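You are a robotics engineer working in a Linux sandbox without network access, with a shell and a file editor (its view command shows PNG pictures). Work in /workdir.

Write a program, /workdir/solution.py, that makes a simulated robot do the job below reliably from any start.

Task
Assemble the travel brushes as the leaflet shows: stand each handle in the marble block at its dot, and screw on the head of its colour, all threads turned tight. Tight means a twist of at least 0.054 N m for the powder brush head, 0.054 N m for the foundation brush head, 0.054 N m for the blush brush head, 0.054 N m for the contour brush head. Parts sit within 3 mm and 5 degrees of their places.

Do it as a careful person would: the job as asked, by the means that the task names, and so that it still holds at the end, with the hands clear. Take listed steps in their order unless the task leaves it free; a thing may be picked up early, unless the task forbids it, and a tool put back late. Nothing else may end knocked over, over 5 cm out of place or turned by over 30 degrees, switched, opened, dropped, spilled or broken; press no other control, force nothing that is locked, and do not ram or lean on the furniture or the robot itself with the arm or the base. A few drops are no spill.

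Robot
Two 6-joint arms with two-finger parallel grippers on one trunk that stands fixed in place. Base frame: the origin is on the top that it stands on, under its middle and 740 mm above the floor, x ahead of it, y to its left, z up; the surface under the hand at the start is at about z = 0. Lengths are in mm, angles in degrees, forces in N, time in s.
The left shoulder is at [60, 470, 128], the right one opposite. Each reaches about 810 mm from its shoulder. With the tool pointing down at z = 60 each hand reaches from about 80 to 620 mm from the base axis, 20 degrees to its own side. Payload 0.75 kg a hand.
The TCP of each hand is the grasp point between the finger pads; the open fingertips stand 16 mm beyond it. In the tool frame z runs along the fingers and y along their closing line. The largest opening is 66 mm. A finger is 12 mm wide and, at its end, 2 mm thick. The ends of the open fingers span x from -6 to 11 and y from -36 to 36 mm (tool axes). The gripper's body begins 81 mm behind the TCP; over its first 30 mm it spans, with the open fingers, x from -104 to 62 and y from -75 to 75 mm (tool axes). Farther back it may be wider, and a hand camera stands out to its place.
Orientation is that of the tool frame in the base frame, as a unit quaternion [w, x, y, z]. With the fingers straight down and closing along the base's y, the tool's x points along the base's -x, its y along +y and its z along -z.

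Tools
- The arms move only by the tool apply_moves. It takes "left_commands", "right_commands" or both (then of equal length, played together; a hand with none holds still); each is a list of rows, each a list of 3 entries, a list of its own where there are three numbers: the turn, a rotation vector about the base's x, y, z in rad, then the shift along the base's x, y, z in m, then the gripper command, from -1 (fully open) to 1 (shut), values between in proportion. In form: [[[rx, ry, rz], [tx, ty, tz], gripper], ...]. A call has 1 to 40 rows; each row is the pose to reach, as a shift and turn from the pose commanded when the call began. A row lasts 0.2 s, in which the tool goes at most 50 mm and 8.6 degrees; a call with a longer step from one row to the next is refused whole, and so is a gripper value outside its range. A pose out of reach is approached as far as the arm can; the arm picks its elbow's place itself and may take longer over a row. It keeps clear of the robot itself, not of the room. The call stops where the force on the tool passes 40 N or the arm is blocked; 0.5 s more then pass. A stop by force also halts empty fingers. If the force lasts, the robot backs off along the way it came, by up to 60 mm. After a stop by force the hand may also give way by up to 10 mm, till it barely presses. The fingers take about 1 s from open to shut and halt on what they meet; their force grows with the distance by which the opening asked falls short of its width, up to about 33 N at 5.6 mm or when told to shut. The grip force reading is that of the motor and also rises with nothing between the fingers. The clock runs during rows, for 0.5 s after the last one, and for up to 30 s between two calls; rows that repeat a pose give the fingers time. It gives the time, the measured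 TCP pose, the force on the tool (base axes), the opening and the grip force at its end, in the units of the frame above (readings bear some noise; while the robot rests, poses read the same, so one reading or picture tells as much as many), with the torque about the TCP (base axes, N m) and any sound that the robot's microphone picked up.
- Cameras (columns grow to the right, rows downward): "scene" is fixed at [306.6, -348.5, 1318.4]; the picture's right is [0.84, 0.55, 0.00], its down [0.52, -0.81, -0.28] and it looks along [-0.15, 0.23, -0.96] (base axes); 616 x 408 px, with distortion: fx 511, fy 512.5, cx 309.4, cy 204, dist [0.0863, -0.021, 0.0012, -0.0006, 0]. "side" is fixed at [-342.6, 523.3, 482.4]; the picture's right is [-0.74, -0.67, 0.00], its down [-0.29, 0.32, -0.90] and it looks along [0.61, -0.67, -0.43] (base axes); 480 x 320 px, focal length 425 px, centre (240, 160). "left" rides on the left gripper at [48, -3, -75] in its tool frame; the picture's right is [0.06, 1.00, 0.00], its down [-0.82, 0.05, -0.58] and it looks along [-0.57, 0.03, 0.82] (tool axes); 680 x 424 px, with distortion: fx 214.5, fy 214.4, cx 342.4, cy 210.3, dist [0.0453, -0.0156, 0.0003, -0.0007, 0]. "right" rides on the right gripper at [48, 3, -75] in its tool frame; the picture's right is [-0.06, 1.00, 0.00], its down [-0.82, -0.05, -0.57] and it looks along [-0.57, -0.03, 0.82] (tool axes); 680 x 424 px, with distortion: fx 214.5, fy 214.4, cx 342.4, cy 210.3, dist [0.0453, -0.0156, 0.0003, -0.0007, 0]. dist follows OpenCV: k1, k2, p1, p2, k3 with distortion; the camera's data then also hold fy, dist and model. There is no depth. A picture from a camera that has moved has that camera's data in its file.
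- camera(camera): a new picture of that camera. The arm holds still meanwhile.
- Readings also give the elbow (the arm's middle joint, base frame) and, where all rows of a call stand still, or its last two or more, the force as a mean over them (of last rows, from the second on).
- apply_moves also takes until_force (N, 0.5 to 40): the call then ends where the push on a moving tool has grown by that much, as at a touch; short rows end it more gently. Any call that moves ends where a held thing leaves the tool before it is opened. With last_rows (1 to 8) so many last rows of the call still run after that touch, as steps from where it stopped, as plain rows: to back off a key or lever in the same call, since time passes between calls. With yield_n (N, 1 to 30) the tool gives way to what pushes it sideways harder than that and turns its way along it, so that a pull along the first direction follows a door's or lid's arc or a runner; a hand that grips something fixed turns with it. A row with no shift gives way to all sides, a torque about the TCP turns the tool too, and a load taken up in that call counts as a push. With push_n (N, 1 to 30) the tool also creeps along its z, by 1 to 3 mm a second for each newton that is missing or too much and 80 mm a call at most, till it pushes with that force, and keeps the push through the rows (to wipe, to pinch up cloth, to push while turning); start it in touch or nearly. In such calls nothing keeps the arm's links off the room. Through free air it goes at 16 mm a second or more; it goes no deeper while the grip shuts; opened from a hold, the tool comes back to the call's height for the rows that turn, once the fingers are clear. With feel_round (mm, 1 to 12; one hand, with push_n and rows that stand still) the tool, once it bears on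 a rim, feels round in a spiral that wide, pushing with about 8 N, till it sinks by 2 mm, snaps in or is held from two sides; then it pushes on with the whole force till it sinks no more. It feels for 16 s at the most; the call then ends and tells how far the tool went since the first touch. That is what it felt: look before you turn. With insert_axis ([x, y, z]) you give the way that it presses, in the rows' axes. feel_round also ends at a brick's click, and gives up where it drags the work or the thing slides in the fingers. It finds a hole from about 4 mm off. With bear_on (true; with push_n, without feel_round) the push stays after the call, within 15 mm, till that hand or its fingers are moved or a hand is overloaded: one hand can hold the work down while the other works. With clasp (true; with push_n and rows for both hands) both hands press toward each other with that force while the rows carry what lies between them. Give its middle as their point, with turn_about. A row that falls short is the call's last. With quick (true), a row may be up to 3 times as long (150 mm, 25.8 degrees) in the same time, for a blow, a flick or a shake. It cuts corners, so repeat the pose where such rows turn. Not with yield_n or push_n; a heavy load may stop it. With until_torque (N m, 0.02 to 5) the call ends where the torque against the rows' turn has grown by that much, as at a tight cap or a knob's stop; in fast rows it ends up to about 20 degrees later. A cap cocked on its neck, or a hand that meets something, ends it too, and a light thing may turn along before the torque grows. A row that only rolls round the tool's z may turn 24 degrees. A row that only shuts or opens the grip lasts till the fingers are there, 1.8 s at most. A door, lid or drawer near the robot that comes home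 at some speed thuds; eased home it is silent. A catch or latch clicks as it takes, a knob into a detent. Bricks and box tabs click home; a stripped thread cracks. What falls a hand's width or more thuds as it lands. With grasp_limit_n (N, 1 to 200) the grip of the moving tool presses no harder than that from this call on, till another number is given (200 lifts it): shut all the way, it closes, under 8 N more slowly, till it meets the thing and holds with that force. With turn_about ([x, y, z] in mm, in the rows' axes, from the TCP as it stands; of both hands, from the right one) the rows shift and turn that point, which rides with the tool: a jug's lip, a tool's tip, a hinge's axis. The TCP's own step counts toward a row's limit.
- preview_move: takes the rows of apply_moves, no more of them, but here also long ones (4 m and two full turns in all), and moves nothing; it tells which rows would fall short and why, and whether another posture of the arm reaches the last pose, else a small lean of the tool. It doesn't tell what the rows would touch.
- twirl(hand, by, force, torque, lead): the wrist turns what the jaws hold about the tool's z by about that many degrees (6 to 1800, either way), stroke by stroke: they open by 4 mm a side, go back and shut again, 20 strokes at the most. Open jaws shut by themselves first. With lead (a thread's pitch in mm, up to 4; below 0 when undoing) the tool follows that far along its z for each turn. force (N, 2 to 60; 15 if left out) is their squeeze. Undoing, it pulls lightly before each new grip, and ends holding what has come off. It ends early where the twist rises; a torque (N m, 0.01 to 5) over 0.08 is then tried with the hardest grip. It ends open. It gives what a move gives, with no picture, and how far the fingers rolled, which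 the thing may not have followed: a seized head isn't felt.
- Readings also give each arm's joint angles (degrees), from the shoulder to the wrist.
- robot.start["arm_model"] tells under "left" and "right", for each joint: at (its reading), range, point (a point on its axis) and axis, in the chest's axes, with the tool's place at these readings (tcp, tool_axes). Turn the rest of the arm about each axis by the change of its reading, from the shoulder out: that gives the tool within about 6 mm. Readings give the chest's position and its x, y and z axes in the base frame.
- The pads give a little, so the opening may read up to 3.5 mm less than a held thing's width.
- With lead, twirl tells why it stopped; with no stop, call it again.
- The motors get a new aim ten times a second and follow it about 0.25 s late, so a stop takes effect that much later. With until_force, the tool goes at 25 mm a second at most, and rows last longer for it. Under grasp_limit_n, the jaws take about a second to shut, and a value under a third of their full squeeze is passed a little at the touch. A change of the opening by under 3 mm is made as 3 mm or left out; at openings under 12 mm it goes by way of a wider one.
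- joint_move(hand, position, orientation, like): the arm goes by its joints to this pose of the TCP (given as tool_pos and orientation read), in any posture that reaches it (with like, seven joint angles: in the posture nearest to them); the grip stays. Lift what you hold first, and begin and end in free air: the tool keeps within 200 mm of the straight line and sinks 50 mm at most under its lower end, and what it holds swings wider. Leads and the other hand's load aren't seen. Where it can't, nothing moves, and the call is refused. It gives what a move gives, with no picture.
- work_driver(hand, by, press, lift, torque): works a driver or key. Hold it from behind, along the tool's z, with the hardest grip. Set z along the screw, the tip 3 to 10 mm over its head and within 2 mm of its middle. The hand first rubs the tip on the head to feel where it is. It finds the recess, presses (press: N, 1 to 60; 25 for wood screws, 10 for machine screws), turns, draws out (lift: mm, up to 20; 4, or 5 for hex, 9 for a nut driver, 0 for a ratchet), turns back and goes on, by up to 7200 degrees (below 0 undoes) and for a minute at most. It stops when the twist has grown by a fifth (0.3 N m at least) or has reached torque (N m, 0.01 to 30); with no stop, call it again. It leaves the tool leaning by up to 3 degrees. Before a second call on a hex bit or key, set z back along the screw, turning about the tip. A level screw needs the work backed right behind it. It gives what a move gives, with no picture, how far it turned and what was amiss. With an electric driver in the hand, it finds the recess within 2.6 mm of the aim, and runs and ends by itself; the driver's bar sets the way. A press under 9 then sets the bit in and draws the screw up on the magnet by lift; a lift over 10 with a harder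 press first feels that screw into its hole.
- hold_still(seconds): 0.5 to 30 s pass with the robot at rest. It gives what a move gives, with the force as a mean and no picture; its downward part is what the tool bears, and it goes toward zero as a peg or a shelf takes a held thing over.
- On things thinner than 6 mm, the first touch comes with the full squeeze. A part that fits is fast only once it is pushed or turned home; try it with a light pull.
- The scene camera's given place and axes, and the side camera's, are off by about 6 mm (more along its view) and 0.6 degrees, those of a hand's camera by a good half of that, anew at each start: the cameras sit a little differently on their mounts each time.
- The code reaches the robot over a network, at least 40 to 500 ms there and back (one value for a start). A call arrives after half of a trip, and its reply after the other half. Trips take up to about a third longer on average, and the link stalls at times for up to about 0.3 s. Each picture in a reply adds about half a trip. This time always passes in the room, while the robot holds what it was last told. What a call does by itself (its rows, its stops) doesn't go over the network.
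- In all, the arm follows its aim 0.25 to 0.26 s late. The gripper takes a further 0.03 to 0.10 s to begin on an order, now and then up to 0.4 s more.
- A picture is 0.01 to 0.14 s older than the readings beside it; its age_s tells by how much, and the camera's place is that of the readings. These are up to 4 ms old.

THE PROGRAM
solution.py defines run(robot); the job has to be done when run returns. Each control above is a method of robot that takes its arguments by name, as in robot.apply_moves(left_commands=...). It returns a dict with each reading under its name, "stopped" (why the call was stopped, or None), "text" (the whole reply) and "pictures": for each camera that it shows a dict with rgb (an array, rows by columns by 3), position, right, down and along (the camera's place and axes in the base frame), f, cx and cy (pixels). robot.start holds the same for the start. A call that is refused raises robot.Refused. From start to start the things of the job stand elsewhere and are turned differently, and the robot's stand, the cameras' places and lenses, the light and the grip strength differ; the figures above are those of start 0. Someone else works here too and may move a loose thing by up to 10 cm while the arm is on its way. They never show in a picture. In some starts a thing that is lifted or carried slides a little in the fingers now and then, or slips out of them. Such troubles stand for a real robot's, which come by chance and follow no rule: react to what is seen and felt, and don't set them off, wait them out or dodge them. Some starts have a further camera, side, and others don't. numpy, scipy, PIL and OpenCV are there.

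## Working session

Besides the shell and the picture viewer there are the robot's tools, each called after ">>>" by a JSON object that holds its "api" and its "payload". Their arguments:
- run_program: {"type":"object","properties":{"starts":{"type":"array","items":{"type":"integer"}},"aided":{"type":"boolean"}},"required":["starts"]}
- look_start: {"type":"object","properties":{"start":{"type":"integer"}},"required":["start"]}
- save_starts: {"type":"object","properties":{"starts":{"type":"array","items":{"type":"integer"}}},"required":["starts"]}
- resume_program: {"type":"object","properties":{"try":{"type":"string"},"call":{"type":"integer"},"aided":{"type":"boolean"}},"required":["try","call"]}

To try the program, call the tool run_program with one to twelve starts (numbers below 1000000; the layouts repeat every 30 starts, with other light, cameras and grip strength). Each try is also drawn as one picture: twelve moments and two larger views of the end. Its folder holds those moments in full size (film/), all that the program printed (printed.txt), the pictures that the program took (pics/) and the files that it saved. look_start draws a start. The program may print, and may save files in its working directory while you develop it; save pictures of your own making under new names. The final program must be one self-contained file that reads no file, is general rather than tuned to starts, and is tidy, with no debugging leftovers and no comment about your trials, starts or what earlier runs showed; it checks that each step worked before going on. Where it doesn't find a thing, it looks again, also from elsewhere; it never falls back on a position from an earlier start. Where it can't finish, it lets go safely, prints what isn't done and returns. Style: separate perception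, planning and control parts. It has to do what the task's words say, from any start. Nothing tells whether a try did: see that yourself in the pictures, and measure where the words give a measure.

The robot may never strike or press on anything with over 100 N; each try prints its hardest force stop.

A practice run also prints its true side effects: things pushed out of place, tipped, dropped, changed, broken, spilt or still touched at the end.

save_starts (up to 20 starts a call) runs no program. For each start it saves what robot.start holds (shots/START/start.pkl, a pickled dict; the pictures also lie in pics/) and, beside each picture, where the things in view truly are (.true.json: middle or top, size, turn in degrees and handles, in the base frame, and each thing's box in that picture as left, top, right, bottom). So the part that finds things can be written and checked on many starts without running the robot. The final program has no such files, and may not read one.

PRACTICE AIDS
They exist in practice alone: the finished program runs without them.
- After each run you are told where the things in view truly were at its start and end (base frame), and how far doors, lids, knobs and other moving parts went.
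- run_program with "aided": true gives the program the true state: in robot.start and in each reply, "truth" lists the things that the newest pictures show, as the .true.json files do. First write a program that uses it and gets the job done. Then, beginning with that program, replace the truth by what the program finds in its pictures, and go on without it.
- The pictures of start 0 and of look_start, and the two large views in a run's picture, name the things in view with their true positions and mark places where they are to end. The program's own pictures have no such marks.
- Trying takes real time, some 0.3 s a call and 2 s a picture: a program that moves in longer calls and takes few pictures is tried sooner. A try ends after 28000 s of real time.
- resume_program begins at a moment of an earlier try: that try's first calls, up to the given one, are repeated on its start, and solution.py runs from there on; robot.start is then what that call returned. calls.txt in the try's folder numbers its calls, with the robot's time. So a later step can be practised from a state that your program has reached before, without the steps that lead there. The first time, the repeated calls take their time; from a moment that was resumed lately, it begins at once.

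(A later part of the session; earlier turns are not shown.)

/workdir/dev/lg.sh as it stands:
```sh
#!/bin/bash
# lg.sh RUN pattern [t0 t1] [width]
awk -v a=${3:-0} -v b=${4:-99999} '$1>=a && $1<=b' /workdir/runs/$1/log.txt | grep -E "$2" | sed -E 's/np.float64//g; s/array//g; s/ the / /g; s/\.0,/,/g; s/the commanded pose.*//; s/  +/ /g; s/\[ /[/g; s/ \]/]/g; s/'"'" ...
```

>>> {"api": "run_program", "payload": {"starts": [77,81,93,96,88,79,80,82,83,84,85,86], "aided": true}}

```text
start 77: the program ran to its end; ended at 1194 s after 682 calls; force stops 0; side effects: none; picture: runs/036_start77/film.png
truly, at the start (base frame, mm): marble block middle [283.0, 44.0, 18.0], turned 53.0 degrees; pink brush handle middle [278.0, 278.0, 19.0], turned -98.0 degrees; teal brush handle middle [291.0, 367.0, 19.0], turned -98.0 degrees; black brush handle middle [272.0, 233.0, 19.0], turned -98.0 degrees; purple brush handle middle [284.0, 322.0, 19.0], turned -98.0 degrees; powder brush head middle [344.0, -205.0, 33.0], turned -90.0 degrees; foundation brush head middle [274.0, -125.0, 30.0], turned -90.0 degrees; blush brush head middle [344.0, -125.0, 29.0], turned -90.0 degrees; contour brush head middle [274.0, -205.0, 26.0], turned -90.0 degrees; brush head tray middle [309.0, -165.0, 6.0], turned -90.0 degrees; leaflet middle [563.0, 91.0, 133.0], turned -104.0 degrees; handle tray middle [283.0, 300.0, 6.0], turned -98.0 degrees; lilac pyjama shorts middle [339.0, 574.0, 34.0], its own corners (two of the hem, then the upper outer ends) [[329.0, 528.0, 1.0], [458.0, 537.0, 1.0], [457.0, 642.0, 5.0], [309.0, 667.0, 2.0]], the middle of its top edge [415.0, 594.0, 1.0], 18% lying open
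truly, at the end (base frame, mm): marble block middle [284.0, 45.0, 18.0], turned 53.0 degrees; pink brush handle middle [227.0, -29.0, 51.0], turned -130.0 degrees; teal brush handle middle [265.0, 20.0, 51.0], turned -129.0 degrees; black brush handle middle [302.0, 69.0, 51.0], turned 50.0 degrees; purple brush handle middle [340.0, 119.0, 51.0], turned -130.0 degrees; powder brush head middle [227.0, -29.0, 115.0], turned 20.0 degrees; foundation brush head middle [265.0, 20.0, 112.0], turned -10.0 degrees; blush brush head middle [302.0, 69.0, 111.0], turned 173.0 degrees; contour brush head middle [340.0, 119.0, 108.0], turned -10.0 degrees; handle tray middle [283.0, 300.0, 6.0], turned -98.0 degrees; lilac pyjama shorts middle [339.0, 574.0, 34.0], its own corners (two of the hem, then the upper outer ends) [[329.0, 528.0, 1.0], [458.0, 537.0, 1.0], [457.0, 642.0, 5.0], [309.0, 667.0, 2.0]], the middle of its top edge [415.0, 594.0, 1.0], 18% lying open; brush head tray middle [308.0, -164.0, 6.0], turned -90.0 degrees; leaflet middle [563.0, 91.0, 133.0], turned -104.0 degrees
All four brushes are assembled.

start 81: the program ran to its end; ended at 1126 s after 607 calls; force stops 0; side effects: none; picture: runs/036_start81/film.png
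truly, at the start (base frame, mm): marble block middle [229.0, -47.0, 18.0], turned -92.0 degrees; pink brush handle middle [215.0, 194.0, 19.0], turned -91.0 degrees; teal brush handle middle [217.0, 284.0, 19.0], turned -91.0 degrees; black brush handle middle [214.0, 149.0, 19.0], turned -91.0 degrees; purple brush handle middle [216.0, 239.0, 19.0], turned -91.0 degrees; powder brush head middle [294.0, -315.0, 33.0], turned -90.0 degrees; foundation brush head middle [225.0, -234.0, 30.0], turned -90.0 degrees; blush brush head middle [295.0, -235.0, 29.0], turned -90.0 degrees; contour brush head middle [224.0, -314.0, 26.0], turned -90.0 degrees; brush head tray middle [259.0, -275.0, 6.0], turned -90.0 degrees; handle tray middle [217.0, 217.0, 6.0], turned -91.0 degrees; leaflet middle [541.0, -12.0, 133.0], turned -100.0 degrees; lilac pyjama shorts middle [289.0, 474.0, 34.0], its own corners (two of the hem, then the upper outer ends) [[279.0, 428.0, 1.0], [408.0, 437.0, 1.0], [408.0, 541.0, 5.0], [259.0, 567.0, 2.0]], the middle of its top edge [365.0, 494.0, 1.0], 18% lying open
truly, at the end (base frame, mm): marble block middle [230.0, -47.0, 18.0], turned -92.0 degrees; pink brush handle middle [233.0, 46.0, 51.0], turned 86.0 degrees; teal brush handle middle [231.0, -16.0, 51.0], turned 86.0 degrees; black brush handle middle [229.0, -78.0, 51.0], turned 86.0 degrees; purple brush handle middle [227.0, -140.0, 51.0], turned 86.0 degrees; powder brush head middle [233.0, 46.0, 115.0], turned -125.0 degrees; foundation brush head middle [231.0, -16.0, 112.0], turned -155.0 degrees; blush brush head middle [229.0, -78.0, 111.0], turned -155.0 degrees; contour brush head middle [227.0, -140.0, 108.0], turned -156.0 degrees; lilac pyjama shorts middle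 [289.0, 474.0, 34.0], its own corners (two of the hem, then the upper outer ends) [[279.0, 428.0, 1.0], [408.0, 437.0, 1.0], [408.0, 541.0, 5.0], [259.0, 567.0, 2.0]], the middle of its top edge [365.0, 494.0, 1.0], 18% lying open; brush head tray middle [257.0, -277.0, 6.0], turned -90.0 degrees; handle tray middle [217.0, 217.0, 6.0], turned -91.0 degrees; leaflet middle [541.0, -12.0, 133.0], turned -100.0 degrees
Trouble: no arm can take the black handle where it is.
All four brushes are assembled.

start 93: the program ran to its end; ended at 1333 s after 796 calls; force stops 0; side effects: none; picture: runs/036_start93/film.png
truly, at the start (base frame, mm): marble block middle [206.0, 140.0, 18.0], turned -179.0 degrees; pink brush handle middle [215.0, 282.0, 19.0], turned -84.0 degrees; teal brush handle middle [206.0, 372.0, 19.0], turned -84.0 degrees; black brush handle middle [220.0, 237.0, 19.0], turned -84.0 degrees; purple brush handle middle [211.0, 327.0, 19.0], turned -84.0 degrees; powder brush head middle [293.0, -266.0, 33.0], turned -81.0 degrees; foundation brush head middle [211.0, -199.0, 30.0], turned -81.0 degrees; blush brush head middle [280.0, -187.0, 29.0], turned -81.0 degrees; contour brush head middle [224.0, -278.0, 26.0], turned -81.0 degrees; handle tray middle [215.0, 305.0, 6.0], turned -84.0 degrees; brush head tray middle [252.0, -232.0, 6.0], turned -81.0 degrees; lilac pyjama shorts middle [289.0, 574.0, 34.0], its own corners (two of the hem, then the upper outer ends) [[279.0, 528.0, 1.0], [408.0, 537.0, 1.0], [407.0, 641.0, 5.0], [259.0, 667.0, 2.0]], the middle of its top edge [365.0, 594.0, 1.0], 18% lying open
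truly, at the end (base frame, mm): marble block middle [206.0, 140.0, 18.0], turned -179.0 degrees; pink brush handle middle [299.0, 142.0, 51.0], turned 179.0 degrees; teal brush handle middle [237.0, 140.0, 51.0], turned 179.0 degrees; black brush handle middle [175.0, 139.0, 51.0], turned 179.0 degrees; purple brush handle middle [113.0, 137.0, 51.0], turned 179.0 degrees; powder brush head middle [299.0, 142.0, 115.0], turned -37.0 degrees; foundation brush head middle [237.0, 140.0, 112.0], turned 119.0 degrees; blush brush head middle [175.0, 139.0, 111.0], turned -70.0 degrees; contour brush head middle [113.0, 137.0, 108.0], turned -68.0 degrees; handle tray middle [215.0, 305.0, 6.0], turned -84.0 degrees; brush head tray middle [251.0, -235.0, 6.0], turned -81.0 degrees; lilac pyjama shorts middle [289.0, 574.0, 34.0], its own corners (two of the hem, then the upper outer ends) [[279.0, 528.0, 1.0], [408.0, 537.0, 1.0], [407.0, 641.0, 5.0], [259.0, 667.0, 2.0]], the middle of its top edge [365.0, 594.0, 1.0], 18% lying open; leaflet middle [531.0, -35.0, 133.0], turned -88.0 degrees
Trouble: the teal head does not go onto its stud.
Trouble: the block is not where it was.
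All four brushes are assembled.

start 96: the program ran to its end; ended at 1102 s after 671 calls; force stops 0; side effects: none; picture: runs/036_start96/film.png
truly, at the start (base frame, mm): marble block middle [223.0, 38.0, 18.0], turned 72.0 degrees; pink brush handle middle [208.0, 289.0, 19.0], turned -107.0 degrees; teal brush handle middle [234.0, 375.0, 19.0], turned -107.0 degrees; black brush handle middle [195.0, 246.0, 19.0], turned -107.0 degrees; purple brush handle middle [221.0, 332.0, 19.0], turned -107.0 degrees; powder brush head middle [285.0, -230.0, 33.0], turned -90.0 degrees; foundation brush head middle [215.0, -150.0, 30.0], turned -90.0 degrees; blush brush head middle [285.0, -150.0, 29.0], turned -90.0 degrees; contour brush head middle [215.0, -230.0, 26.0], turned -90.0 degrees; leaflet middle [482.0, 43.0, 133.0], turned -79.0 degrees; brush head tray middle [250.0, -190.0, 6.0], turned -90.0 degrees; handle tray middle [216.0, 310.0, 6.0], turned -107.0 degrees; lilac pyjama shorts middle [289.0, 574.0, 34.0], its own corners (two of the hem, then the upper outer ends) [[279.0, 528.0, 1.0], [408.0, 537.0, 1.0], [407.0, 641.0, 5.0], [259.0, 667.0, 2.0]], the middle of its top edge [365.0, 594.0, 1.0], 18% lying open
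truly, at the end (base frame, mm): marble block middle [222.0, 38.0, 18.0], turned 72.0 degrees; pink brush handle middle [194.0, -50.0, 51.0], turned -111.0 degrees; teal brush handle middle [213.0, 9.0, 51.0], turned -109.0 degrees; black brush handle middle [232.0, 68.0, 51.0], turned -110.0 degrees; purple brush handle middle [251.0, 127.0, 51.0], turned 69.0 degrees; powder brush head middle [194.0, -50.0, 115.0], turned 9.0 degrees; foundation brush head middle [213.0, 9.0, 112.0], turned 9.0 degrees; blush brush head middle [232.0, 68.0, 111.0], turned 172.0 degrees; contour brush head middle [251.0, 127.0, 108.0], turned 177.0 degrees; handle tray middle [216.0, 310.0, 6.0], turned -107.0 degrees; lilac pyjama shorts middle [289.0, 574.0, 34.0], its own corners (two of the hem, then the upper outer ends) [[279.0, 528.0, 1.0], [408.0, 537.0, 1.0], [407.0, 641.0, 5.0], [259.0, 667.0, 2.0]], the middle of its top edge [365.0, 594.0, 1.0], 18% lying open; brush head tray middle [249.0, -191.0, 6.0], turned -90.0 degrees; leaflet middle [482.0, 43.0, 133.0], turned -79.0 degrees
All four brushes are assembled.

start 88: the program ran to its end; ended at 1132 s after 678 calls; force stops 0; side effects: none; picture: runs/036_start88/film.png
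truly, at the start (base frame, mm): marble block middle [205.0, 106.0, 18.0], turned 4.0 degrees; pink brush handle middle [235.0, 294.0, 19.0], turned -88.0 degrees; teal brush handle middle [232.0, 384.0, 19.0], turned -88.0 degrees; black brush handle middle [237.0, 249.0, 19.0], turned -88.0 degrees; purple brush handle middle [233.0, 339.0, 19.0], turned -88.0 degrees; powder brush head middle [295.0, -245.0, 33.0], turned -85.0 degrees; foundation brush head middle [218.0, -171.0, 30.0], turned -85.0 degrees; blush brush head middle [288.0, -165.0, 29.0], turned -85.0 degrees; contour brush head middle [225.0, -251.0, 26.0], turned -85.0 degrees; leaflet middle [549.0, 83.0, 133.0], turned -92.0 degrees; brush head tray middle [257.0, -208.0, 6.0], turned -85.0 degrees; handle tray middle [236.0, 317.0, 6.0], turned -88.0 degrees; lilac pyjama shorts middle [289.0, 574.0, 34.0], its own corners (two of the hem, then the upper outer ends) [[279.0, 528.0, 1.0], [408.0, 537.0, 1.0], [407.0, 641.0, 5.0], [259.0, 667.0, 2.0]], the middle of its top edge [365.0, 594.0, 1.0], 18% lying open
truly, at the end (base frame, mm): marble block middle [205.0, 106.0, 18.0], turned 4.0 degrees; pink brush handle middle [112.0, 100.0, 51.0], turned -179.0 degrees; teal brush handle middle [174.0, 104.0, 51.0], turned -178.0 degrees; black brush handle middle [236.0, 108.0, 51.0], turned 1.0 degrees; purple brush handle middle [298.0, 112.0, 51.0], turned 1.0 degrees; powder brush head middle [112.0, 100.0, 115.0], turned -56.0 degrees; foundation brush head middle [174.0, 104.0, 112.0], turned 111.0 degrees; blush brush head middle [236.0, 108.0, 111.0], turned 123.0 degrees; contour brush head middle [298.0, 112.0, 108.0], turned -27.0 degrees; handle tray middle [236.0, 317.0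, 6.0], turned -88.0 degrees; brush head tray middle [256.0, -209.0, 6.0], turned -84.0 degrees; lilac pyjama shorts middle [289.0, 574.0, 34.0], its own corners (two of the hem, then the upper outer ends) [[279.0, 528.0, 1.0], [408.0, 537.0, 1.0], [407.0, 641.0, 5.0], [259.0, 667.0, 2.0]], the middle of its top edge [365.0, 594.0, 1.0], 18% lying open; leaflet middle [549.0, 83.0, 133.0], turned -92.0 degrees
All four brushes are assembled.

start 79: the program ran to its end; ended at 984 s after 599 calls; force stops 0; side effects: none; picture: runs/036_start79/film.png
truly, at the start (base frame, mm): marble block middle [294.0, -58.0, 18.0], turned -64.0 degrees; pink brush handle middle [253.0, 176.0, 19.0], turned -108.0 degrees; teal brush handle middle [281.0, 261.0, 19.0], turned -108.0 degrees; black brush handle middle [240.0, 133.0, 19.0], turned -108.0 degrees; purple brush handle middle [267.0, 219.0, 19.0], turned -108.0 degrees; powder brush head middle [344.0, -342.0, 33.0], turned -95.0 degrees; foundation brush head middle [281.0, -256.0, 30.0], turned -95.0 degrees; blush brush head middle [350.0, -262.0, 29.0], turned -95.0 degrees; contour brush head middle [274.0, -336.0, 26.0], turned -95.0 degrees; brush head tray middle [312.0, -299.0, 6.0], turned -95.0 degrees; leaflet middle [558.0, -123.0, 133.0], turned -91.0 degrees; handle tray middle [262.0, 197.0, 6.0], turned -108.0 degrees
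truly, at the end (base frame, mm): marble block middle [294.0, -58.0, 18.0], turned -64.0 degrees; pink brush handle middle [254.0, 26.0, 51.0], turned 113.0 degrees; teal brush handle middle [281.0, -30.0, 51.0], turned 113.0 degrees; black brush handle middle [308.0, -86.0, 51.0], turned 113.0 degrees; purple brush handle middle [335.0, -142.0, 51.0], turned 114.0 degrees; powder brush head middle [254.0, 26.0, 115.0], turned -99.0 degrees; foundation brush head middle [281.0, -30.0, 112.0], turned -101.0 degrees; blush brush head middle [308.0, -86.0, 111.0], turned -100.0 degrees; contour brush head middle [335.0, -142.0, 108.0], turned -100.0 degrees; lilac pyjama shorts middle [339.0, 474.0, 34.0], its own corners (two of the hem, then the upper outer ends) [[329.0, 428.0, 1.0], [458.0, 437.0, 1.0], [457.0, 542.0, 5.0], [309.0, 567.0, 2.0]], the middle of its top edge [415.0, 494.0, 1.0], 18% lying open; brush head tray middle [310.0, -302.0, 6.0], turned -95.0 degrees; handle tray middle [262.0, 197.0, 6.0], turned -108.0 degrees; leaflet middle [558.0, -123.0, 133.0], turned -91.0 degrees
All four brushes are assembled.

start 80: the program ran to its end; ended at 999 s after 603 calls; force stops 0; side effects: none; picture: runs/036_start80/film.png
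truly, at the start (base frame, mm): marble block middle [209.0, -31.0, 18.0], turned 16.0 degrees; pink brush handle middle [197.0, 183.0, 19.0], turned -121.0 degrees; teal brush handle middle [243.0, 260.0, 19.0], turned -121.0 degrees; black brush handle middle [173.0, 144.0, 19.0], turned -121.0 degrees; purple brush handle middle [220.0, 221.0, 19.0], turned -121.0 degrees; powder brush head middle [291.0, -310.0, 33.0], turned -82.0 degrees; foundation brush head middle [211.0, -240.0, 30.0], turned -82.0 degrees; blush brush head middle [280.0, -231.0, 29.0], turned -82.0 degrees; contour brush head middle [221.0, -319.0, 26.0], turned -82.0 degrees; leaflet middle [476.0, -81.0, 133.0], turned -98.0 degrees; brush head tray middle [251.0, -275.0, 6.0], turned -82.0 degrees; handle tray middle [209.0, 201.0, 6.0], turned -121.0 degrees; lilac pyjama shorts middle [289.0, 474.0, 34.0], its own corners (two of the hem, then the upper outer ends) [[279.0, 428.0, 1.0], [408.0, 437.0, 1.0], [407.0, 542.0, 5.0], [259.0, 567.0, 2.0]], the middle of its top edge [365.0, 494.0, 1.0], 18% lying open
truly, at the end (base frame, mm): marble block middle [209.0, -30.0, 18.0], turned 16.0 degrees; pink brush handle middle [120.0, -56.0, 51.0], turned -167.0 degrees; teal brush handle middle [180.0, -39.0, 51.0], turned -167.0 degrees; black brush handle middle [239.0, -22.0, 51.0], turned -167.0 degrees; purple brush handle middle [299.0, -5.0, 51.0], turned -167.0 degrees; powder brush head middle [120.0, -56.0, 115.0], turned -9.0 degrees; foundation brush head middle [180.0, -39.0, 112.0], turned -43.0 degrees; blush brush head middle [239.0, -22.0, 111.0], turned -41.0 degrees; contour brush head middle [299.0, -5.0, 108.0], turned -9.0 degrees; lilac pyjama shorts middle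 [289.0, 474.0, 34.0], its own corners (two of the hem, then the upper outer ends) [[279.0, 428.0, 1.0], [408.0, 437.0, 1.0], [407.0, 542.0, 5.0], [259.0, 567.0, 2.0]], the middle of its top edge [365.0, 494.0, 1.0], 18% lying open; brush head tray middle [249.0, -279.0, 6.0], turned -82.0 degrees; handle tray middle [209.0, 201.0, 6.0], turned -121.0 degrees; leaflet middle [476.0, -81.0, 133.0], turned -98.0 degrees
All four brushes are assembled.

start 82: the program ran to its end; ended at 1216 s after 644 calls; force stops 0; side effects: none; picture: runs/036_start82/film.png
truly, at the start (base frame, mm): marble block middle [228.0, -70.0, 18.0], turned 140.0 degrees; pink brush handle middle [217.0, 173.0, 19.0], turned -81.0 degrees; teal brush handle middle [203.0, 262.0, 19.0], turned -81.0 degrees; black brush handle middle [224.0, 129.0, 19.0], turned -81.0 degrees; purple brush handle middle [210.0, 218.0, 19.0], turned -81.0 degrees; powder brush head middle [293.0, -331.0, 33.0], turned -98.0 degrees; foundation brush head middle [234.0, -243.0, 30.0], turned -98.0 degrees; blush brush head middle [303.0, -252.0, 29.0], turned -98.0 degrees; contour brush head middle [223.0, -322.0, 26.0], turned -98.0 degrees; leaflet middle [532.0, -156.0, 133.0], turned -98.0 degrees; brush head tray middle [263.0, -287.0, 6.0], turned -98.0 degrees; handle tray middle [215.0, 196.0, 6.0], turned -81.0 degrees
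truly, at the end (base frame, mm): marble block middle [228.0, -69.0, 18.0], turned 140.0 degrees; pink brush handle middle [299.0, -130.0, 51.0], turned 137.0 degrees; teal brush handle middle [252.0, -89.0, 51.0], turned 138.0 degrees; black brush handle middle [205.0, -49.0, 51.0], turned -43.0 degrees; purple brush handle middle [158.0, -9.0, 51.0], turned -42.0 degrees; powder brush head middle [299.0, -130.0, 115.0], turned -68.0 degrees; foundation brush head middle [252.0, -89.0, 112.0], turned 70.0 degrees; blush brush head middle [205.0, -49.0, 111.0], turned 120.0 degrees; contour brush head middle [158.0, -9.0, 108.0], turned 71.0 degrees; lilac pyjama shorts middle [289.0, 474.0, 34.0], its own corners (two of the hem, then the upper outer ends) [[279.0, 428.0, 1.0], [408.0, 437.0, 1.0], [408.0, 541.0, 5.0], [259.0, 567.0, 2.0]], the middle of its top edge [365.0, 494.0, 1.0], 18% lying open; brush head tray middle [259.0, -291.0, 6.0], turned -98.0 degrees; handle tray middle [215.0, 196.0, 6.0], turned -81.0 degrees; leaflet middle [532.0, -156.0, 133.0], turned -98.0 degrees
All four brushes are assembled.

start 83: the program ran to its end; ended at 1028 s after 602 calls; force stops 0; side effects: none; picture: runs/036_start83/film.png
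truly, at the start (base frame, mm): marble block middle [237.0, -69.0, 18.0], turned -130.0 degrees; pink brush handle middle [226.0, 187.0, 19.0], turned -91.0 degrees; teal brush handle middle [228.0, 277.0, 19.0], turned -91.0 degrees; black brush handle middle [225.0, 142.0, 19.0], turned -91.0 degrees; purple brush handle middle [227.0, 232.0, 19.0], turned -91.0 degrees; powder brush head middle [296.0, -352.0, 33.0], turned -85.0 degrees; foundation brush head middle [219.0, -278.0, 30.0], turned -85.0 degrees; blush brush head middle [289.0, -272.0, 29.0], turned -85.0 degrees; contour brush head middle [226.0, -358.0, 26.0], turned -85.0 degrees; leaflet middle [523.0, -18.0, 133.0], turned -78.0 degrees; handle tray middle [228.0, 210.0, 6.0], turned -91.0 degrees; brush head tray middle [258.0, -315.0, 6.0], turned -85.0 degrees; lilac pyjama shorts middle [289.0, 474.0, 34.0], its own corners (two of the hem, then the upper outer ends) [[279.0, 428.0, 1.0], [408.0, 437.0, 1.0], [407.0, 542.0, 5.0], [259.0, 567.0, 2.0]], the middle of its top edge [365.0, 494.0, 1.0], 18% lying open
truly, at the end (base frame, mm): marble block middle [237.0, -68.0, 18.0], turned -130.0 degrees; pink brush handle middle [297.0, 3.0, 51.0], turned 47.0 degrees; teal brush handle middle [257.0, -45.0, 51.0], turned 47.0 degrees; black brush handle middle [217.0, -92.0, 51.0], turned 49.0 degrees; purple brush handle middle [177.0, -139.0, 51.0], turned 47.0 degrees; powder brush head middle [297.0, 3.0, 115.0], turned -156.0 degrees; foundation brush head middle [257.0, -45.0, 112.0], turned 157.0 degrees; blush brush head middle [217.0, -92.0, 111.0], turned -157.0 degrees; contour brush head middle [177.0, -139.0, 108.0], turned -156.0 degrees; lilac pyjama shorts middle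 [289.0, 474.0, 34.0], its own corners (two of the hem, then the upper outer ends) [[279.0, 428.0, 1.0], [408.0, 437.0, 1.0], [407.0, 542.0, 5.0], [259.0, 567.0, 2.0]], the middle of its top edge [365.0, 494.0, 1.0], 18% lying open; brush head tray middle [256.0, -316.0, 6.0], turned -86.0 degrees; handle tray middle [228.0, 210.0, 6.0], turned -91.0 degrees; leaflet middle [523.0, -18.0, 133.0], turned -78.0 degrees
Trouble: no arm can take the black handle where it is.
All four brushes are assembled.

start 84: the program ran to its end; ended at 1072 s after 611 calls; force stops 0; side effects: none; picture: runs/036_start84/film.png
truly, at the start (base frame, mm): marble block middle [264.0, -64.0, 18.0], turned -84.0 degrees; pink brush handle middle [217.0, 191.0, 19.0], turned -91.0 degrees; teal brush handle middle [218.0, 281.0, 19.0], turned -91.0 degrees; black brush handle middle [216.0, 146.0, 19.0], turned -91.0 degrees; purple brush handle middle [217.0, 236.0, 19.0], turned -91.0 degrees; powder brush head middle [290.0, -336.0, 33.0], turned -92.0 degrees; foundation brush head middle [222.0, -254.0, 30.0], turned -92.0 degrees; blush brush head middle [292.0, -257.0, 29.0], turned -92.0 degrees; contour brush head middle [220.0, -334.0, 26.0], turned -92.0 degrees; leaflet middle [538.0, -151.0, 133.0], turned -80.0 degrees; brush head tray middle [256.0, -295.0, 6.0], turned -92.0 degrees; handle tray middle [218.0, 213.0, 6.0], turned -91.0 degrees; lilac pyjama shorts middle [289.0, 474.0, 34.0], its own corners (two of the hem, then the upper outer ends) [[279.0, 428.0, 1.0], [408.0, 437.0, 1.0], [407.0, 542.0, 5.0], [259.0, 567.0, 2.0]], the middle of its top edge [365.0, 494.0, 1.0], 18% lying open
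truly, at the end (base frame, mm): marble block middle [265.0, -64.0, 18.0], turned -84.0 degrees; pink brush handle middle [255.0, 29.0, 51.0], turned 96.0 degrees; teal brush handle middle [262.0, -33.0, 51.0], turned 93.0 degrees; black brush handle middle [268.0, -95.0, 51.0], turned 94.0 degrees; purple brush handle middle [274.0, -157.0, 51.0], turned 93.0 degrees; powder brush head middle [255.0, 29.0, 115.0], turned -117.0 degrees; foundation brush head middle [262.0, -33.0, 112.0], turned -150.0 degrees; blush brush head middle [268.0, -95.0, 111.0], turned -90.0 degrees; contour brush head middle [274.0, -157.0, 108.0], turned -120.0 degrees; lilac pyjama shorts middle [289.0, 474.0, 34.0], its own corners (two of the hem, then the upper outer ends) [[279.0, 428.0, 1.0], [408.0, 437.0, 1.0], [407.0, 542.0, 5.0], [259.0, 567.0, 2.0]], the middle of its top edge [365.0, 494.0, 1.0], 18% lying open; brush head tray middle [256.0, -296.0, 6.0], turned -92.0 degrees; handle tray middle [218.0, 213.0, 6.0], turned -91.0 degrees; leaflet middle [538.0, -151.0, 133.0], turned -80.0 degrees
All four brushes are assembled.

start 85: the program ran to its end; ended at 1148 s after 717 calls; force stops 0; side effects: none; picture: runs/036_start85/film.png
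truly, at the start (base frame, mm): marble block middle [202.0, -48.0, 18.0], turned 117.0 degrees; pink brush handle middle [228.0, 188.0, 19.0], turned -97.0 degrees; teal brush handle middle [238.0, 277.0, 19.0], turned -97.0 degrees; black brush handle middle [223.0, 143.0, 19.0], turned -97.0 degrees; purple brush handle middle [233.0, 233.0, 19.0], turned -97.0 degrees; powder brush head middle [280.0, -344.0, 33.0], turned -92.0 degrees; foundation brush head middle [213.0, -261.0, 30.0], turned -92.0 degrees; blush brush head middle [283.0, -264.0, 29.0], turned -92.0 degrees; contour brush head middle [210.0, -341.0, 26.0], turned -92.0 degrees; leaflet middle [548.0, -86.0, 133.0], turned -90.0 degrees; brush head tray middle [247.0, -302.0, 6.0], turned -92.0 degrees; handle tray middle [232.0, 210.0, 6.0], turned -97.0 degrees; lilac pyjama shorts middle [289.0, 474.0, 34.0], its own corners (two of the hem, then the upper outer ends) [[279.0, 428.0, 1.0], [408.0, 437.0, 1.0], [407.0, 541.0, 5.0], [259.0, 567.0, 2.0]], the middle of its top edge [365.0, 494.0, 1.0], 18% lying open
truly, at the end (base frame, mm): marble block middle [202.0, -48.0, 18.0], turned 117.0 degrees; pink brush handle middle [244.0, -131.0, 51.0], turned -65.0 degrees; teal brush handle middle [216.0, -75.0, 51.0], turned -65.0 degrees; black brush handle middle [188.0, -20.0, 51.0], turned -66.0 degrees; purple brush handle middle [160.0, 35.0, 51.0], turned 117.0 degrees; powder brush head middle [244.0, -131.0, 115.0], turned 83.0 degrees; foundation brush head middle [216.0, -75.0, 112.0], turned 54.0 degrees; blush brush head middle [188.0, -20.0, 111.0], turned 92.0 degrees; contour brush head middle [160.0, 35.0, 108.0], turned 96.0 degrees; lilac pyjama shorts middle [289.0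, 474.0, 34.0], its own corners (two of the hem, then the upper outer ends) [[279.0, 428.0, 1.0], [408.0, 437.0, 1.0], [407.0, 541.0, 5.0], [259.0, 567.0, 2.0]], the middle of its top edge [365.0, 494.0, 1.0], 18% lying open; brush head tray middle [245.0, -306.0, 6.0], turned -92.0 degrees; handle tray middle [232.0, 210.0, 6.0], turned -97.0 degrees; leaflet middle [548.0, -86.0, 133.0], turned -90.0 degrees
All four brushes are assembled.

start 86: the program ran to its end; ended at 851 s after 531 calls; force stops 0; side effects: none; picture: runs/036_start86/film.png
truly, at the start (base frame, mm): marble block middle [205.0, -41.0, 18.0], turned -32.0 degrees; pink brush handle middle [246.0, 190.0, 19.0], turned -91.0 degrees; teal brush handle middle [248.0, 280.0, 19.0], turned -91.0 degrees; black brush handle middle [245.0, 145.0, 19.0], turned -91.0 degrees; purple brush handle middle [247.0, 235.0, 19.0], turned -91.0 degrees; powder brush head middle [301.0, -305.0, 33.0], turned -92.0 degrees; foundation brush head middle [233.0, -224.0, 30.0], turned -92.0 degrees; blush brush head middle [303.0, -225.0, 29.0], turned -92.0 degrees; contour brush head middle [231.0, -303.0, 26.0], turned -92.0 degrees; leaflet middle [495.0, -176.0, 133.0], turned -92.0 degrees; brush head tray middle [267.0, -264.0, 6.0], turned -92.0 degrees; handle tray middle [248.0, 212.0, 6.0], turned -91.0 degrees
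truly, at the end (base frame, mm): marble block middle [205.0, -41.0, 18.0], turned -32.0 degrees; pink brush handle middle [126.0, 8.0, 51.0], turned 146.0 degrees; teal brush handle middle [179.0, -24.0, 51.0], turned 146.0 degrees; black brush handle middle [232.0, -57.0, 51.0], turned 145.0 degrees; purple brush handle middle [284.0, -90.0, 51.0], turned 145.0 degrees; powder brush head middle [126.0, 8.0, 115.0], turned -65.0 degrees; foundation brush head middle [179.0, -24.0, 112.0], turned -96.0 degrees; blush brush head middle [232.0, -57.0, 111.0], turned -96.0 degrees; contour brush head middle [284.0, -90.0, 108.0], turned -105.0 degrees; lilac pyjama shorts middle [289.0, 474.0, 34.0], its own corners (two of the hem, then the upper outer ends) [[279.0, 428.0, 1.0], [408.0, 437.0, 1.0], [407.0, 541.0, 5.0], [259.0, 567.0, 2.0]], the middle of its top edge [365.0, 494.0, 1.0], 18% lying open; brush head tray middle [265.0, -267.0, 6.0], turned -92.0 degrees; leaflet middle [495.0, -176.0, 133.0], turned -92.0 degrees; handle tray middle [248.0, 212.0, 6.0], turned -91.0 degrees
All four brushes are assembled.
```

```bash
cd /workdir; cp -r src old/src_036; python3 dev/stats.py 036; grep -c RESYNC runs/036_*/log.txt; dev/lg.sh 036_start93 'TROUBLE|enter stud|ENTERED|tip |placing|RESYNC|block \(' 600 900 230 | head -70
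```

```text
036_start81 325  TROUBLE no arm can take the black handle where it is ['succeeds', 'fit', 'fetch', 'pick_up']
036_start83 316  TROUBLE no arm can take the black handle where it is ['succeeds', 'fit', 'fetch', 'pick_up']
036_start88 206  SWUNG 0.59 0.76 1.75
036_start93 594  TROUBLE the teal head does not go onto its stud ['succeeds', 'fit', 'set_head']
036_start93 614  SWUNG 0.28 0.8 19.82
036_start93 626  TROUBLE the block is not where it was ['succeeds', 'fit', 'set_head', 'see_block']
036_start96 173  SWUNG 0.56 0.97 6.44
resist [0.05 0.05 0.06 0.06 0.06 0.06 0.06 0.06 0.06 0.07 0.08 0.08 0.08 0.09 0.09 0.09 0.09 0.09 0.09 0.09 0.09 0.09 0.1  0.1  0.1  0.1  0.1  0.1  0.1  0.1  0.1  0.1  0.11 0.11 0.11 0.11 0.12 0.12 0.12
 0.13 0.13 0.13 0.13 0.13 0.13 0.13 0.13 0.14 0.14 0.14 0.14 0.14 0.14 0.14 0.14 0.14 0.15 0.15 0.15 0.15 0.16 0.16 0.16 0.16 0.16 0.16 0.17 0.17 0.18 0.18 0.19]
seen [-4.92 -4.03 -1.98 -0.62  1.65]
tries [ 0 45  2  1]
(0.9, 91.0, False, '036_start96', '458', [0.9])
(1.27, 92.0, False, '036_start80', '730', [1.32, 1.27])
(2.79, 89.0, True, '036_start82', '655', [2.79])
(3.11, 89.0, True, '036_start82', '476', [3.11])
runs/036_start77/log.txt:1
runs/036_start79/log.txt:3
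runs/036_start80/log.txt:6
runs/036_start81/log.txt:2
runs/036_start82/log.txt:2
runs/036_start83/log.txt:3
runs/036_start84/log.txt:0
runs/036_start85/log.txt:1
runs/036_start86/log.txt:0
runs/036_start88/log.txt:0
runs/036_start93/log.txt:5
runs/036_start96/log.txt:0
601 RESYNC left [0.97 -0.1 0.51 -0.07 -0.32 0.98]
609 find block (136, 0.9855072463768116, ([203.4 , 136.01, 36.11]))
609 placing left teal head 90.0
612 block (96, 0.8, ([-1.29, -2.59, -0.01, 0.98, -0.15, 0.14]), ([204.64, 138.62, 36.11])) [96, 95, None, 95]
614 block (115, 0.71, ([-0.15, -1.02, 0.66, 0.03, 0.16, 0.04]), ([204.76, 139.65, 36.77])) [115, 115, None, 112]
623 tip [1.72 5.27 -4.16] 9 [-1.24 -3.98 -4.19] [2.7, -1.6, 9.1] SEEN -4.04
626 TROUBLE block is not where it was [fit, set_head, see_block]
649 find block (140, 0.9655172413793104, ([203.49, 135.95, 35.93]))
703 placing left teal head 90.0
705 block (119, 0.8, ([0.14, -1.29, -0.03, 0.89, -0.41, 0.01]), ([203.33, 137.24, 35.91])) [119, 119, 117, 115]
706 block (119, 0.82, ([-0.03, -0.83, 0.63, 0.16, 0.07, 0.03]), ([203.34, 138.07, 36.53])) [113, 114, 115, 119]
714 block (112, 0.76, ([-0.14, -0.74, 0.25, 0.16, 0.02, 0.02]), ([203.46, 138.81, 36.77])) [111, 111, 111, 112]
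714 tip [1.63 5.14 -4.28] 9 [-1.38 -3.88 -4.19] [2.4, -6.2, 15.8] SEEN -4.76
716 block (115, 0.76, ([-0.34, -0.45, 0.02, -0.14, 0.06, 0.07]), ([203.67, 138.53, 36.53])) [114, 115, 114, 113]
724 block (112, 0.76, ([0.09, -0.18, 0.22, 0.46, -0.08, -0.05]), ([203.58, 138.71, 36.76])) [111, 111, 112, 111]
724 tip [1.3 5.88 -0.7] 6 [-0.29 -0.68] [1.1, -4.6, 12.0] SEEN -0.97
726 block (121, 0.8, ([0.24, 0.07, -0.2 , -0.03, -0.04, -0.03]), ([203.44, 138.45, 36.34])) [121, 119, 119, 120]
737 block (113, 0.76, ([-0.09, -0.29, 0.37, 0.37, 0. , -0.05]), ([203.53, 138.74, 36.7])) [110, 110, 109, 113]
737 enter stud -0.81 [-0.63 2.91 6.93] [1.56 2.19 -1.38] [1.5 -3.62 -2.61] [0.09 -1.44 -3.97] [3.3, -4.6, 14.5] READ 3.16 SUNK 3.39
737 ENTERED? mine True true True 89.0
803 block (66, 0.89, ([-0.33, 0.4 , -0.42, 0.08, 0.58, -0.24]), ([203.78, 138.05, 35.92])) [64, 65, 66, 63]
811 block (168, 0.92, ([-1.54, 0.57, -0.24, -1.03, 0.48, 0.73]), ([205.33, 137.51, 35.7])) [167, 167, 168, 167]
839 RESYNC right [0.17 0.13 -0.91 -0.07 0.42 0.32]
865 placing left pink head 90.0
868 block (123, 0.8, ([2.1 , -0.67, 0.75, 0.8 , -0.81, -0.63]), ([203.2 , 138.1 , 36.42])) [123, 123, 120, 120]
870 block (121, 0.8, ([-0.33, -0.67, 0.59, 0.2 , 0.05, 0.02]), ([203.52, 138.78, 37.01])) [119, 120, 121, 117]
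878 block (110, 0.73, ([-0.09, -0.45, 0.02, 0.03, 0.07, 0.06]), ([203.61, 139.23, 37.03])) [108, 108, 110, 106]
878 tip [2.29 4.63 -3.66] 9 [-1.39 -3.17 -3.48] [5.2, -10, 17.7] SEEN -3.99
880 block (108, 0.73, ([-0.27, -0.38, -0.24, -0.1 , -0.08, 0.07]), ([203.79, 139.16, 36.77])) [107, 108, 107, 106]
887 block (115, 0.77, ([0.2 , -0.4 , 0.17, 0.09, 0.13, -0.02]), ([203.58, 139.56, 36.94])) [114, 114, 115, 114]
887 tip [2.09 5.02 -0.05] 6 [0.02 -0.16] [3.4, -4.8, 12.9] SEEN -0.8
889 block (108, 0.76, ([-0.08, -0.23, 0.2 , 0.08, -0.05, 0.04]), ([203.86, 139.39, 36.97])) [108, 108, 108, 106]
```

```bash
cd /workdir && dev/lg.sh 036_start93 '.' 470 704 230 | grep -v "nudge\|route" | head -130
```

```text
470 TRUE black handle [175, 139, 51.0] -179.0 0 [8, 93.0]
470 view 81 left [172.69 158.75 121.25] 29.7
470 block (136, 0.78, ([-0.94, -0.09, 0.94, 0.08, 0.6 , 0.32]), ([204.27, 139.08, 37.11])) [136, 135, 134, 134]
470 in place? black handle 0.7 0.82 black [(0.7, 0.8), (1, 0.82), (7.8, 0.51), (8.5, 0.47), (16.7, 0.32), (18.1, 0.28), (23.8, 0.25)]
470 CHECKPOINT handle_black call 282
478 view 82 right [251.57 -330.36 170.21] 37.8
478 found teal head [205.35 -200.83 27.48] [0. -0. 1.] 0.7 0.97
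478 found pink head [287.23 -268.84 30.14] [-0. 0. 1.] 0.96 0.89
478 found purple head [217.85 -280.23 24.3] [0. -0. 1.] 0.8 0.84
478 found black head [274.91 -188.61 25.38] [-0. -0. 1.] 0.93 0.93
478 bends teal head [101.18 0.]
478 pick up right teal head 60.0
482 view 83 right [181.28 -244.26 84.92] 65.8
482 follow teal head 0.82/0.83 raw [1.82 1.94 -3.13 -0.54 -0.3 -0.01] at [206.93 -199.22 -1.05] sd [1.05 1.82 3.14]
482 recognise teal head teal 0.82 0.83
484 view 84 right [206.57 -200.68 65.16] 47.9
484 follow teal head 0.37/0.84 raw [-0.17 -1.31 1.52 -0.38 0.22 0.] at [206.88 -200.27 -0.16] sd [0.36 0.59 1.55]
486 view 85 right [208.03 -199.1 21.07] 47.9
486 follow teal head 0.69/0.79 raw [-0.52 -0.31 1.86 0.14 -0.08 -0.02] at [206.5 -200.35 1.29] sd [0.32 0.53 1.07]
489 grip right teal head 18.5
489 hold before centring [0.9 -0.3 19.23] [-0. -0. -1.]
492 view 86 right [206.28 -201.88 77.54] 18.5
492 follow teal head 0.70/0.93 raw [-0.47 -0.69 0.81 0.04 -0.04 -0.] at [205.67 -203.22 58.4] sd [0.32 0.5 1.05]
492 follow teal head 0.71/0.93 raw [-0.32 -0.45 0.05 -0.12 0.09 0.] at [205.59 -203.37 58.26] sd [0.55 0.9 2.42]
492 hold [1.2 0.05 19.16] [-0.04 0.02 -57.3] 0.93
496 RESYNC right [-0.07 -0.16 0.93 -0.01 -0.15 -0.1]
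497 put down teal head [130. -10. 0.] 73.41
502 view 87 right [131.57 -8.31 49.1] 18.5
502 follow teal head 0.54/1.00 raw [-0.3 -0.49 0.9 -0.08 0.06 -0.01] at [131.13 -9.46 30.17] sd [0.29 0.45 1.01]
502 follow teal head 0.54/1.00 raw [-0.28 -0.47 0.71 -0.26 0.17 -0.01] at [131.05 -9.72 30.44] sd [0.53 0.89 2.38]
502 hold [1.34 0.05 18.92] [-0.12 -0. -57.3] 1.0
504 down -0.97 [1.1, 4, 5.7]
506 down -1.97 [2.2, 11.9, 12.9]
508 pick up left teal head 270.0
517 view 88 left [132.63 39.86 80.53] 65.8
517 follow teal head 0.60/0.85 raw [-0.25 -2.35 0.75 0.11 0.32 -0.01] at [132.16 -12.43 -0.86] sd [0.51 2.03 3.2]
517 recognise teal head teal 0.6 0.85
519 view 89 left [133.18 -11.96 65.2] 47.9
519 follow teal head 0.00/0.79 raw [1.06 1.13 2.14 -0.23 0.11 0.01] at [132.91 -11.26 0.9] sd [0.24 0.62 1.5]
521 view 90 left [132.43 -12.03 24.16] 47.9
521 follow teal head 0.54/0.75 raw [0.92 0.59 0.67 -0.14 0.08 0.06] at [133.62 -10.98 0.79] sd [0.19 0.57 1.13]
523 grip left teal head 18.2
523 hold before centring [0.04 -0.26 21.84] [0.01 0.01 -1.]
526 view 91 left [133.65 -8.21 78.05] 18.2
526 follow teal head 0.55/1.00 raw [-0.35 -0.89 -0.97 0.04 0.17 0.01] at [133.54 -8.28 56.16] sd [0.22 0.54 1.11]
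526 follow teal head 0.54/1.00 raw [-0.27 -0.41 0.5 -0.39 0.23 0.01] at [133.51 -8.41 56.69] sd [0.28 0.96 2.54]
526 hold [-0.31 -0.14 21.89] [0.32 0.16 -57.3] 1.0
526 placing left teal head 90.0
528 view 92 left [234.72 138.96 182.88] 18.2
528 block (118, 0.79, ([1.02, 1.37, -0.99, -0.4 , -0.41, -0.2]), ([203.28, 137.67, 36.14])) [113, 113, 114, 118]
530 view 93 left [235.83 139.15 138.04] 18.2
530 follow teal head 0.64/0.93 raw [-0.18 -0.56 -0.93 -0.14 0.04 0.] at [235.57 138.51 115.97] sd [0.18 0.49 1.09]
530 follow teal head 0.66/0.93 raw [-0.13 -0.32 0.13 -0.78 0.11 -0.] at [235.57 138.3 116.28] sd [0.26 0.95 2.58]
530 hold [-0.45 -0.18 22.08] [0.45 0.17 -57.3] 0.93
530 block (113, 0.77, ([-0.13, -0.55, 0.41, 0.27, 0. , 0.02]), ([203.41, 138.22, 36.55])) [113, 113, 113, 113]
538 view 94 left [230.46 137.88 111.9] 18.2
538 block (113, 0.77, ([-0.06, -0.57, 0.28, 0.35, 0.02, 0.02]), ([203.45, 138.8 , 36.82])) [112, 112, 113, 112]
538 tip [3.07 4.18 -3.76] 9 [-1.29 -2.94 -2.97] [3.7, -10.2, 17.3] SEEN -4.17
541 view 95 left [235.68 128.72 130.18] 18.2
541 follow teal head 0.70/0.59 raw [-0.18 -0.85 -1.06 0.1 -0. 0.] at [235.43 129.56 111.42] sd [0.17 0.47 1.07]
541 follow teal head 0.66/0.85 raw [0.06 0.12 1.08 1.02 -0.36 0.07] at [235.46 129.77 112.39] sd [0.25 0.97 2.43]
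541 hold SLID [1.21 -0.15 17.78] [-0.62 0.06 -57.3] 0.85
541 block (116, 0.76, ([-0.33, -0.28, 0.06, -0.28, 0.19, 0.11]), ([203.73, 138.51, 36.6])) [116, 115, 115, 116]
541 follow teal handle 0.23/0.81 raw [-0.12 -0.9 3.22 0.1 -0.09 -0.3] at [234.75 139.06 8.81] sd [0.33 0.4 0.31]
548 view 96 left [229.02 136.8 111.32] 18.2
548 block (112, 0.75, ([0.13, -0.43, 0.42, 0.65, -0.02, -0.02]), ([203.59, 138.94, 37.01])) [112, 112, 112, 111]
548 tip [3.05 6.15 -0.19] 6 [0.42 -0.27] [2.1, -3.4, 13.6] SEEN -0.77
550 view 97 left [234.9 129.37 125.15] 18.2
550 follow teal head 0.76/0.26 raw [0.05 0.27 0.21 0.23 -0.03 0.01] at [234.68 130.24 107.26] sd [0.25 0.93 2.4]
550 follow teal head 0.67/0.81 raw [0.45 1.93 3.14 3.98 -0.95 0.03] at [234.66 131.82 109.94] sd [0.32 1.29 2.9]
550 hold SLID [2.81 -0.15 15.14] [-4.71 0.05 -57.11] 0.81
550 block (111, 0.73, ([-0.05, -0.07, 0.31, 0.16, -0.04, -0.]), ([203.78, 138.59, 36.9])) [110, 110, 109, 111]
550 follow teal handle 0.22/0.80 raw [0.03 -0.82 3.29 0.13 -0.11 0.23] at [234.65 138.92 9.11] sd [0.35 0.4 0.31]
557 view 98 left [230.09 135.06 111.01] 18.2
557 block (112, 0.71, ([0.04, -0.49, -0.05, 0.2 , 0.05, -0.07]), ([203.73, 139.08, 36.84])) [112, 112, 112, 112]
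557 tip [4.49 5.19 1.46] 6 [1.74 1.58] [4.5, -8.1, 19.7] SEEN 1.51
560 view 99 left [236.01 128. 123.14] 18.2
560 follow teal head 0.78/0.50 raw [0.23 0.9 0.69 0.7 -0.16 -0.] at [235.78 129.59 107.66] sd [0.31 1.2 2.74]
560 follow teal head 0.79/0.81 raw [0.49 1.88 2.18 3.7 -0.91 0.03] at [235.77 130.95 109.53] sd [0.38 1.55 2.99]
560 hold SLID [4.27 -0.12 13.26] [-8.48 0. -56.67] 0.81
560 block (113, 0.71, ([-0.05, -0.11, -0.15, 0.11, 0.01, -0.04]), ([203.82, 138.7 , 36.75])) [113, 113, 110, 112]
560 follow teal handle 0.26/0.82 raw [-0.04 -0.92 2.84 0.21 -0.08 -0.43] at [234.76 139.06 8.95] sd [0.33 0.4 0.31]
567 view 100 left [229.66 134.46 109.51] 18.2
567 block (116, 0.72, ([-0.14, -0.55, -0.12, -0.04, 0.32, 0.06]), ([203.95, 139.25, 36.63])) [116, 116, 116, 115]
567 tip [4.73 5.63 1.93] 6 [3.52 2.28] [1.6, -3, 14.3] SEEN 1.65
569 view 101 left [234.57 127.34 122.69] 18.2
569 follow teal head 0.68/0.54 raw [0.28 1.31 1.47 0.25 -0.07 0.] at [234.33 130.07 109.65] sd [0.37 1.48 2.9]
569 follow teal head 0.80/0.80 raw [0.9 3.87 5.14 6.97 -1.64 -0.02] at [234.29 132.62 113.17] sd [0.41 1.65 2.5]
569 hold SLID [6.76 -0.12 8.54] [-15.47 0. -55.17] 0.8
569 block (110, 0.71, ([-0.29, -0.18, -0.31, -0.05, 0.11, 0.05]), ([204.11, 138.88, 36.44])) [109, 109, 108, 110]
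569 follow teal handle 0.27/0.74 raw [-0. -0.7 2.58 0.13 -0.09 -0.28] at [235.08 139.06 8.72] sd [0.32 0.4 0.31]
577 view 102 left [229.22 131.5 105.41] 18.2
577 block (106, 0.63, ([-0.39, -0.64, 0.57, -0.28, 0.43, 0.11]), ([204.48, 139.54, 37.])) [104, 104, 105, 106]
577 tip [5.18 6.37 1.62] 6 [4.28 3.47] [1.9, -6.6, 13.3] SEEN 0.72
579 view 103 left [235.51 126.7 119.66] 17.8
579 follow teal head 0.43/0.37 raw [-0.27 -1.22 -0.82 -0.34 0.12 -0.01] at [235.31 130.48 109.47] sd [0.38 1.55 2.39]
579 follow teal head 0.80/0.54 raw [0.6 2.63 5.74 3.7 -0.86 0.01] at [235.24 132.88 114.77] sd [0.41 1.66 2.24]
579 unswung 0.54 0.88 20.31
579 hold SLID [7.33 -0.13 2.92] [-19.09 0.01 -54.03] 0.54
579 block (111, 0.72, ([-0.5 , -0.5 , 0.16, -0.18, 0.19, 0.04]), ([204.59, 139.39, 36.59])) [111, 109, 111, 108]
579 follow teal handle 0.34/0.74 raw [-0.18 -0.98 2.57 0.11 -0.01 -0.16] at [235.82 139.75 8.97] sd [0.3 0.4 0.31]
592 view 104 left [229.36 128.31 96.4] 17.8
592 block (103, 0.61, ([-0.48, -0.76, 0.12, -0.28, 0.5 , 0.2]), ([205.05, 140.16, 36.71])) [93, 97, 103, None]
592 tip [6.86 6.91 -2.82] 12 [3.46 1.67 -0.94 -2.21] [1.9, -8.6, 10.8] SEEN -3.34
594 view 105 left [235.57 124.76 116.27] 17.8
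594 follow teal head 0.35/0.33 raw [-0.76 -3.32 -1.77 -0.27 0.09 -0.02] at [235.27 131.85 112.68] sd [0.38 1.52 2.04]
594 follow teal head 0.32/0.48 raw [-0.04 -0.21 1.84 0.55 -0.12 0.] at [235.26 132.63 114.95] sd [0.44 1.77 2.21]
594 unswung 0.48 0.8 18.62
594 hold SLID [7.86 -0.14 -1.44] [-19.61 0.02 -53.84] 0.48
594 block (99, 0.7, ([-0.21, -0.28, 0.14, -0.08, 0.18, 0.1]), ([204.8 , 139.68, 36.73])) [96, 96, 99, 96]
594 follow teal handle 0.53/0.70 raw [-0.12 -0.73 1.76 0.1 -0.03 -0.] at [236.03 140.14 9.2] sd [0.28 0.4 0.31]
594 TROUBLE teal head does not go onto its stud [fit, set_head]
601 RESYNC left [0.97 -0.1 0.51 -0.07 -0.32 0.98]
609 view 106 left [266.47 205.17 254.81] 17.8
609 find block (136, 0.9855072463768116, ([203.4 , 136.01, 36.11]))
609 bends teal head [99.48 0.]
609 placing left teal head 90.0
612 view 107 left [234.39 129.45 160.55] 17.8
612 block (96, 0.8, ([-1.29, -2.59, -0.01, 0.98, -0.15, 0.14]), ([204.64, 138.62, 36.11])) [96, 95, None, 95]
614 view 108 left [236.71 133.27 118.04] 17.8
614 follow teal head 0.34/0.28 raw [0.08 0.31 0.37 -0.37 0.09 0.] at [236.44 141.39 116.96] sd [0.4 1.61 2.09]
614 follow teal head 0.38/0.38 raw [-0.6 -2.52 -2.56 -1.6 0.35 0.03] at [236.48 139.1 114.4] sd [0.49 2.01 2.63]
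614 SWUNG 0.28 0.8 19.82
614 hold [6.2 -0.18 16.74] [-48.63 0.03 -30.3] 0.8
614 block (115, 0.71, ([-0.15, -1.02, 0.66, 0.03, 0.16, 0.04]), ([204.76, 139.65, 36.77])) [115, 115, None, 112]
623 view 109 left [229.98 150.58 103.99] 17.8
623 block None [None, None, None, None]
623 tip [1.72 5.27 -4.16] 9 [-1.24 -3.98 -4.19] [2.7, -1.6, 9.1] SEEN -4.04
626 view 110 left [235.31 146.37 129.94] 17.8
626 follow teal head 0.61/0.44 raw [-0.11 -0.54 -0.03 -0.74 0.2 0.] at [235.29 138.13 116.45] sd [0.32 0.79 0.27]
```

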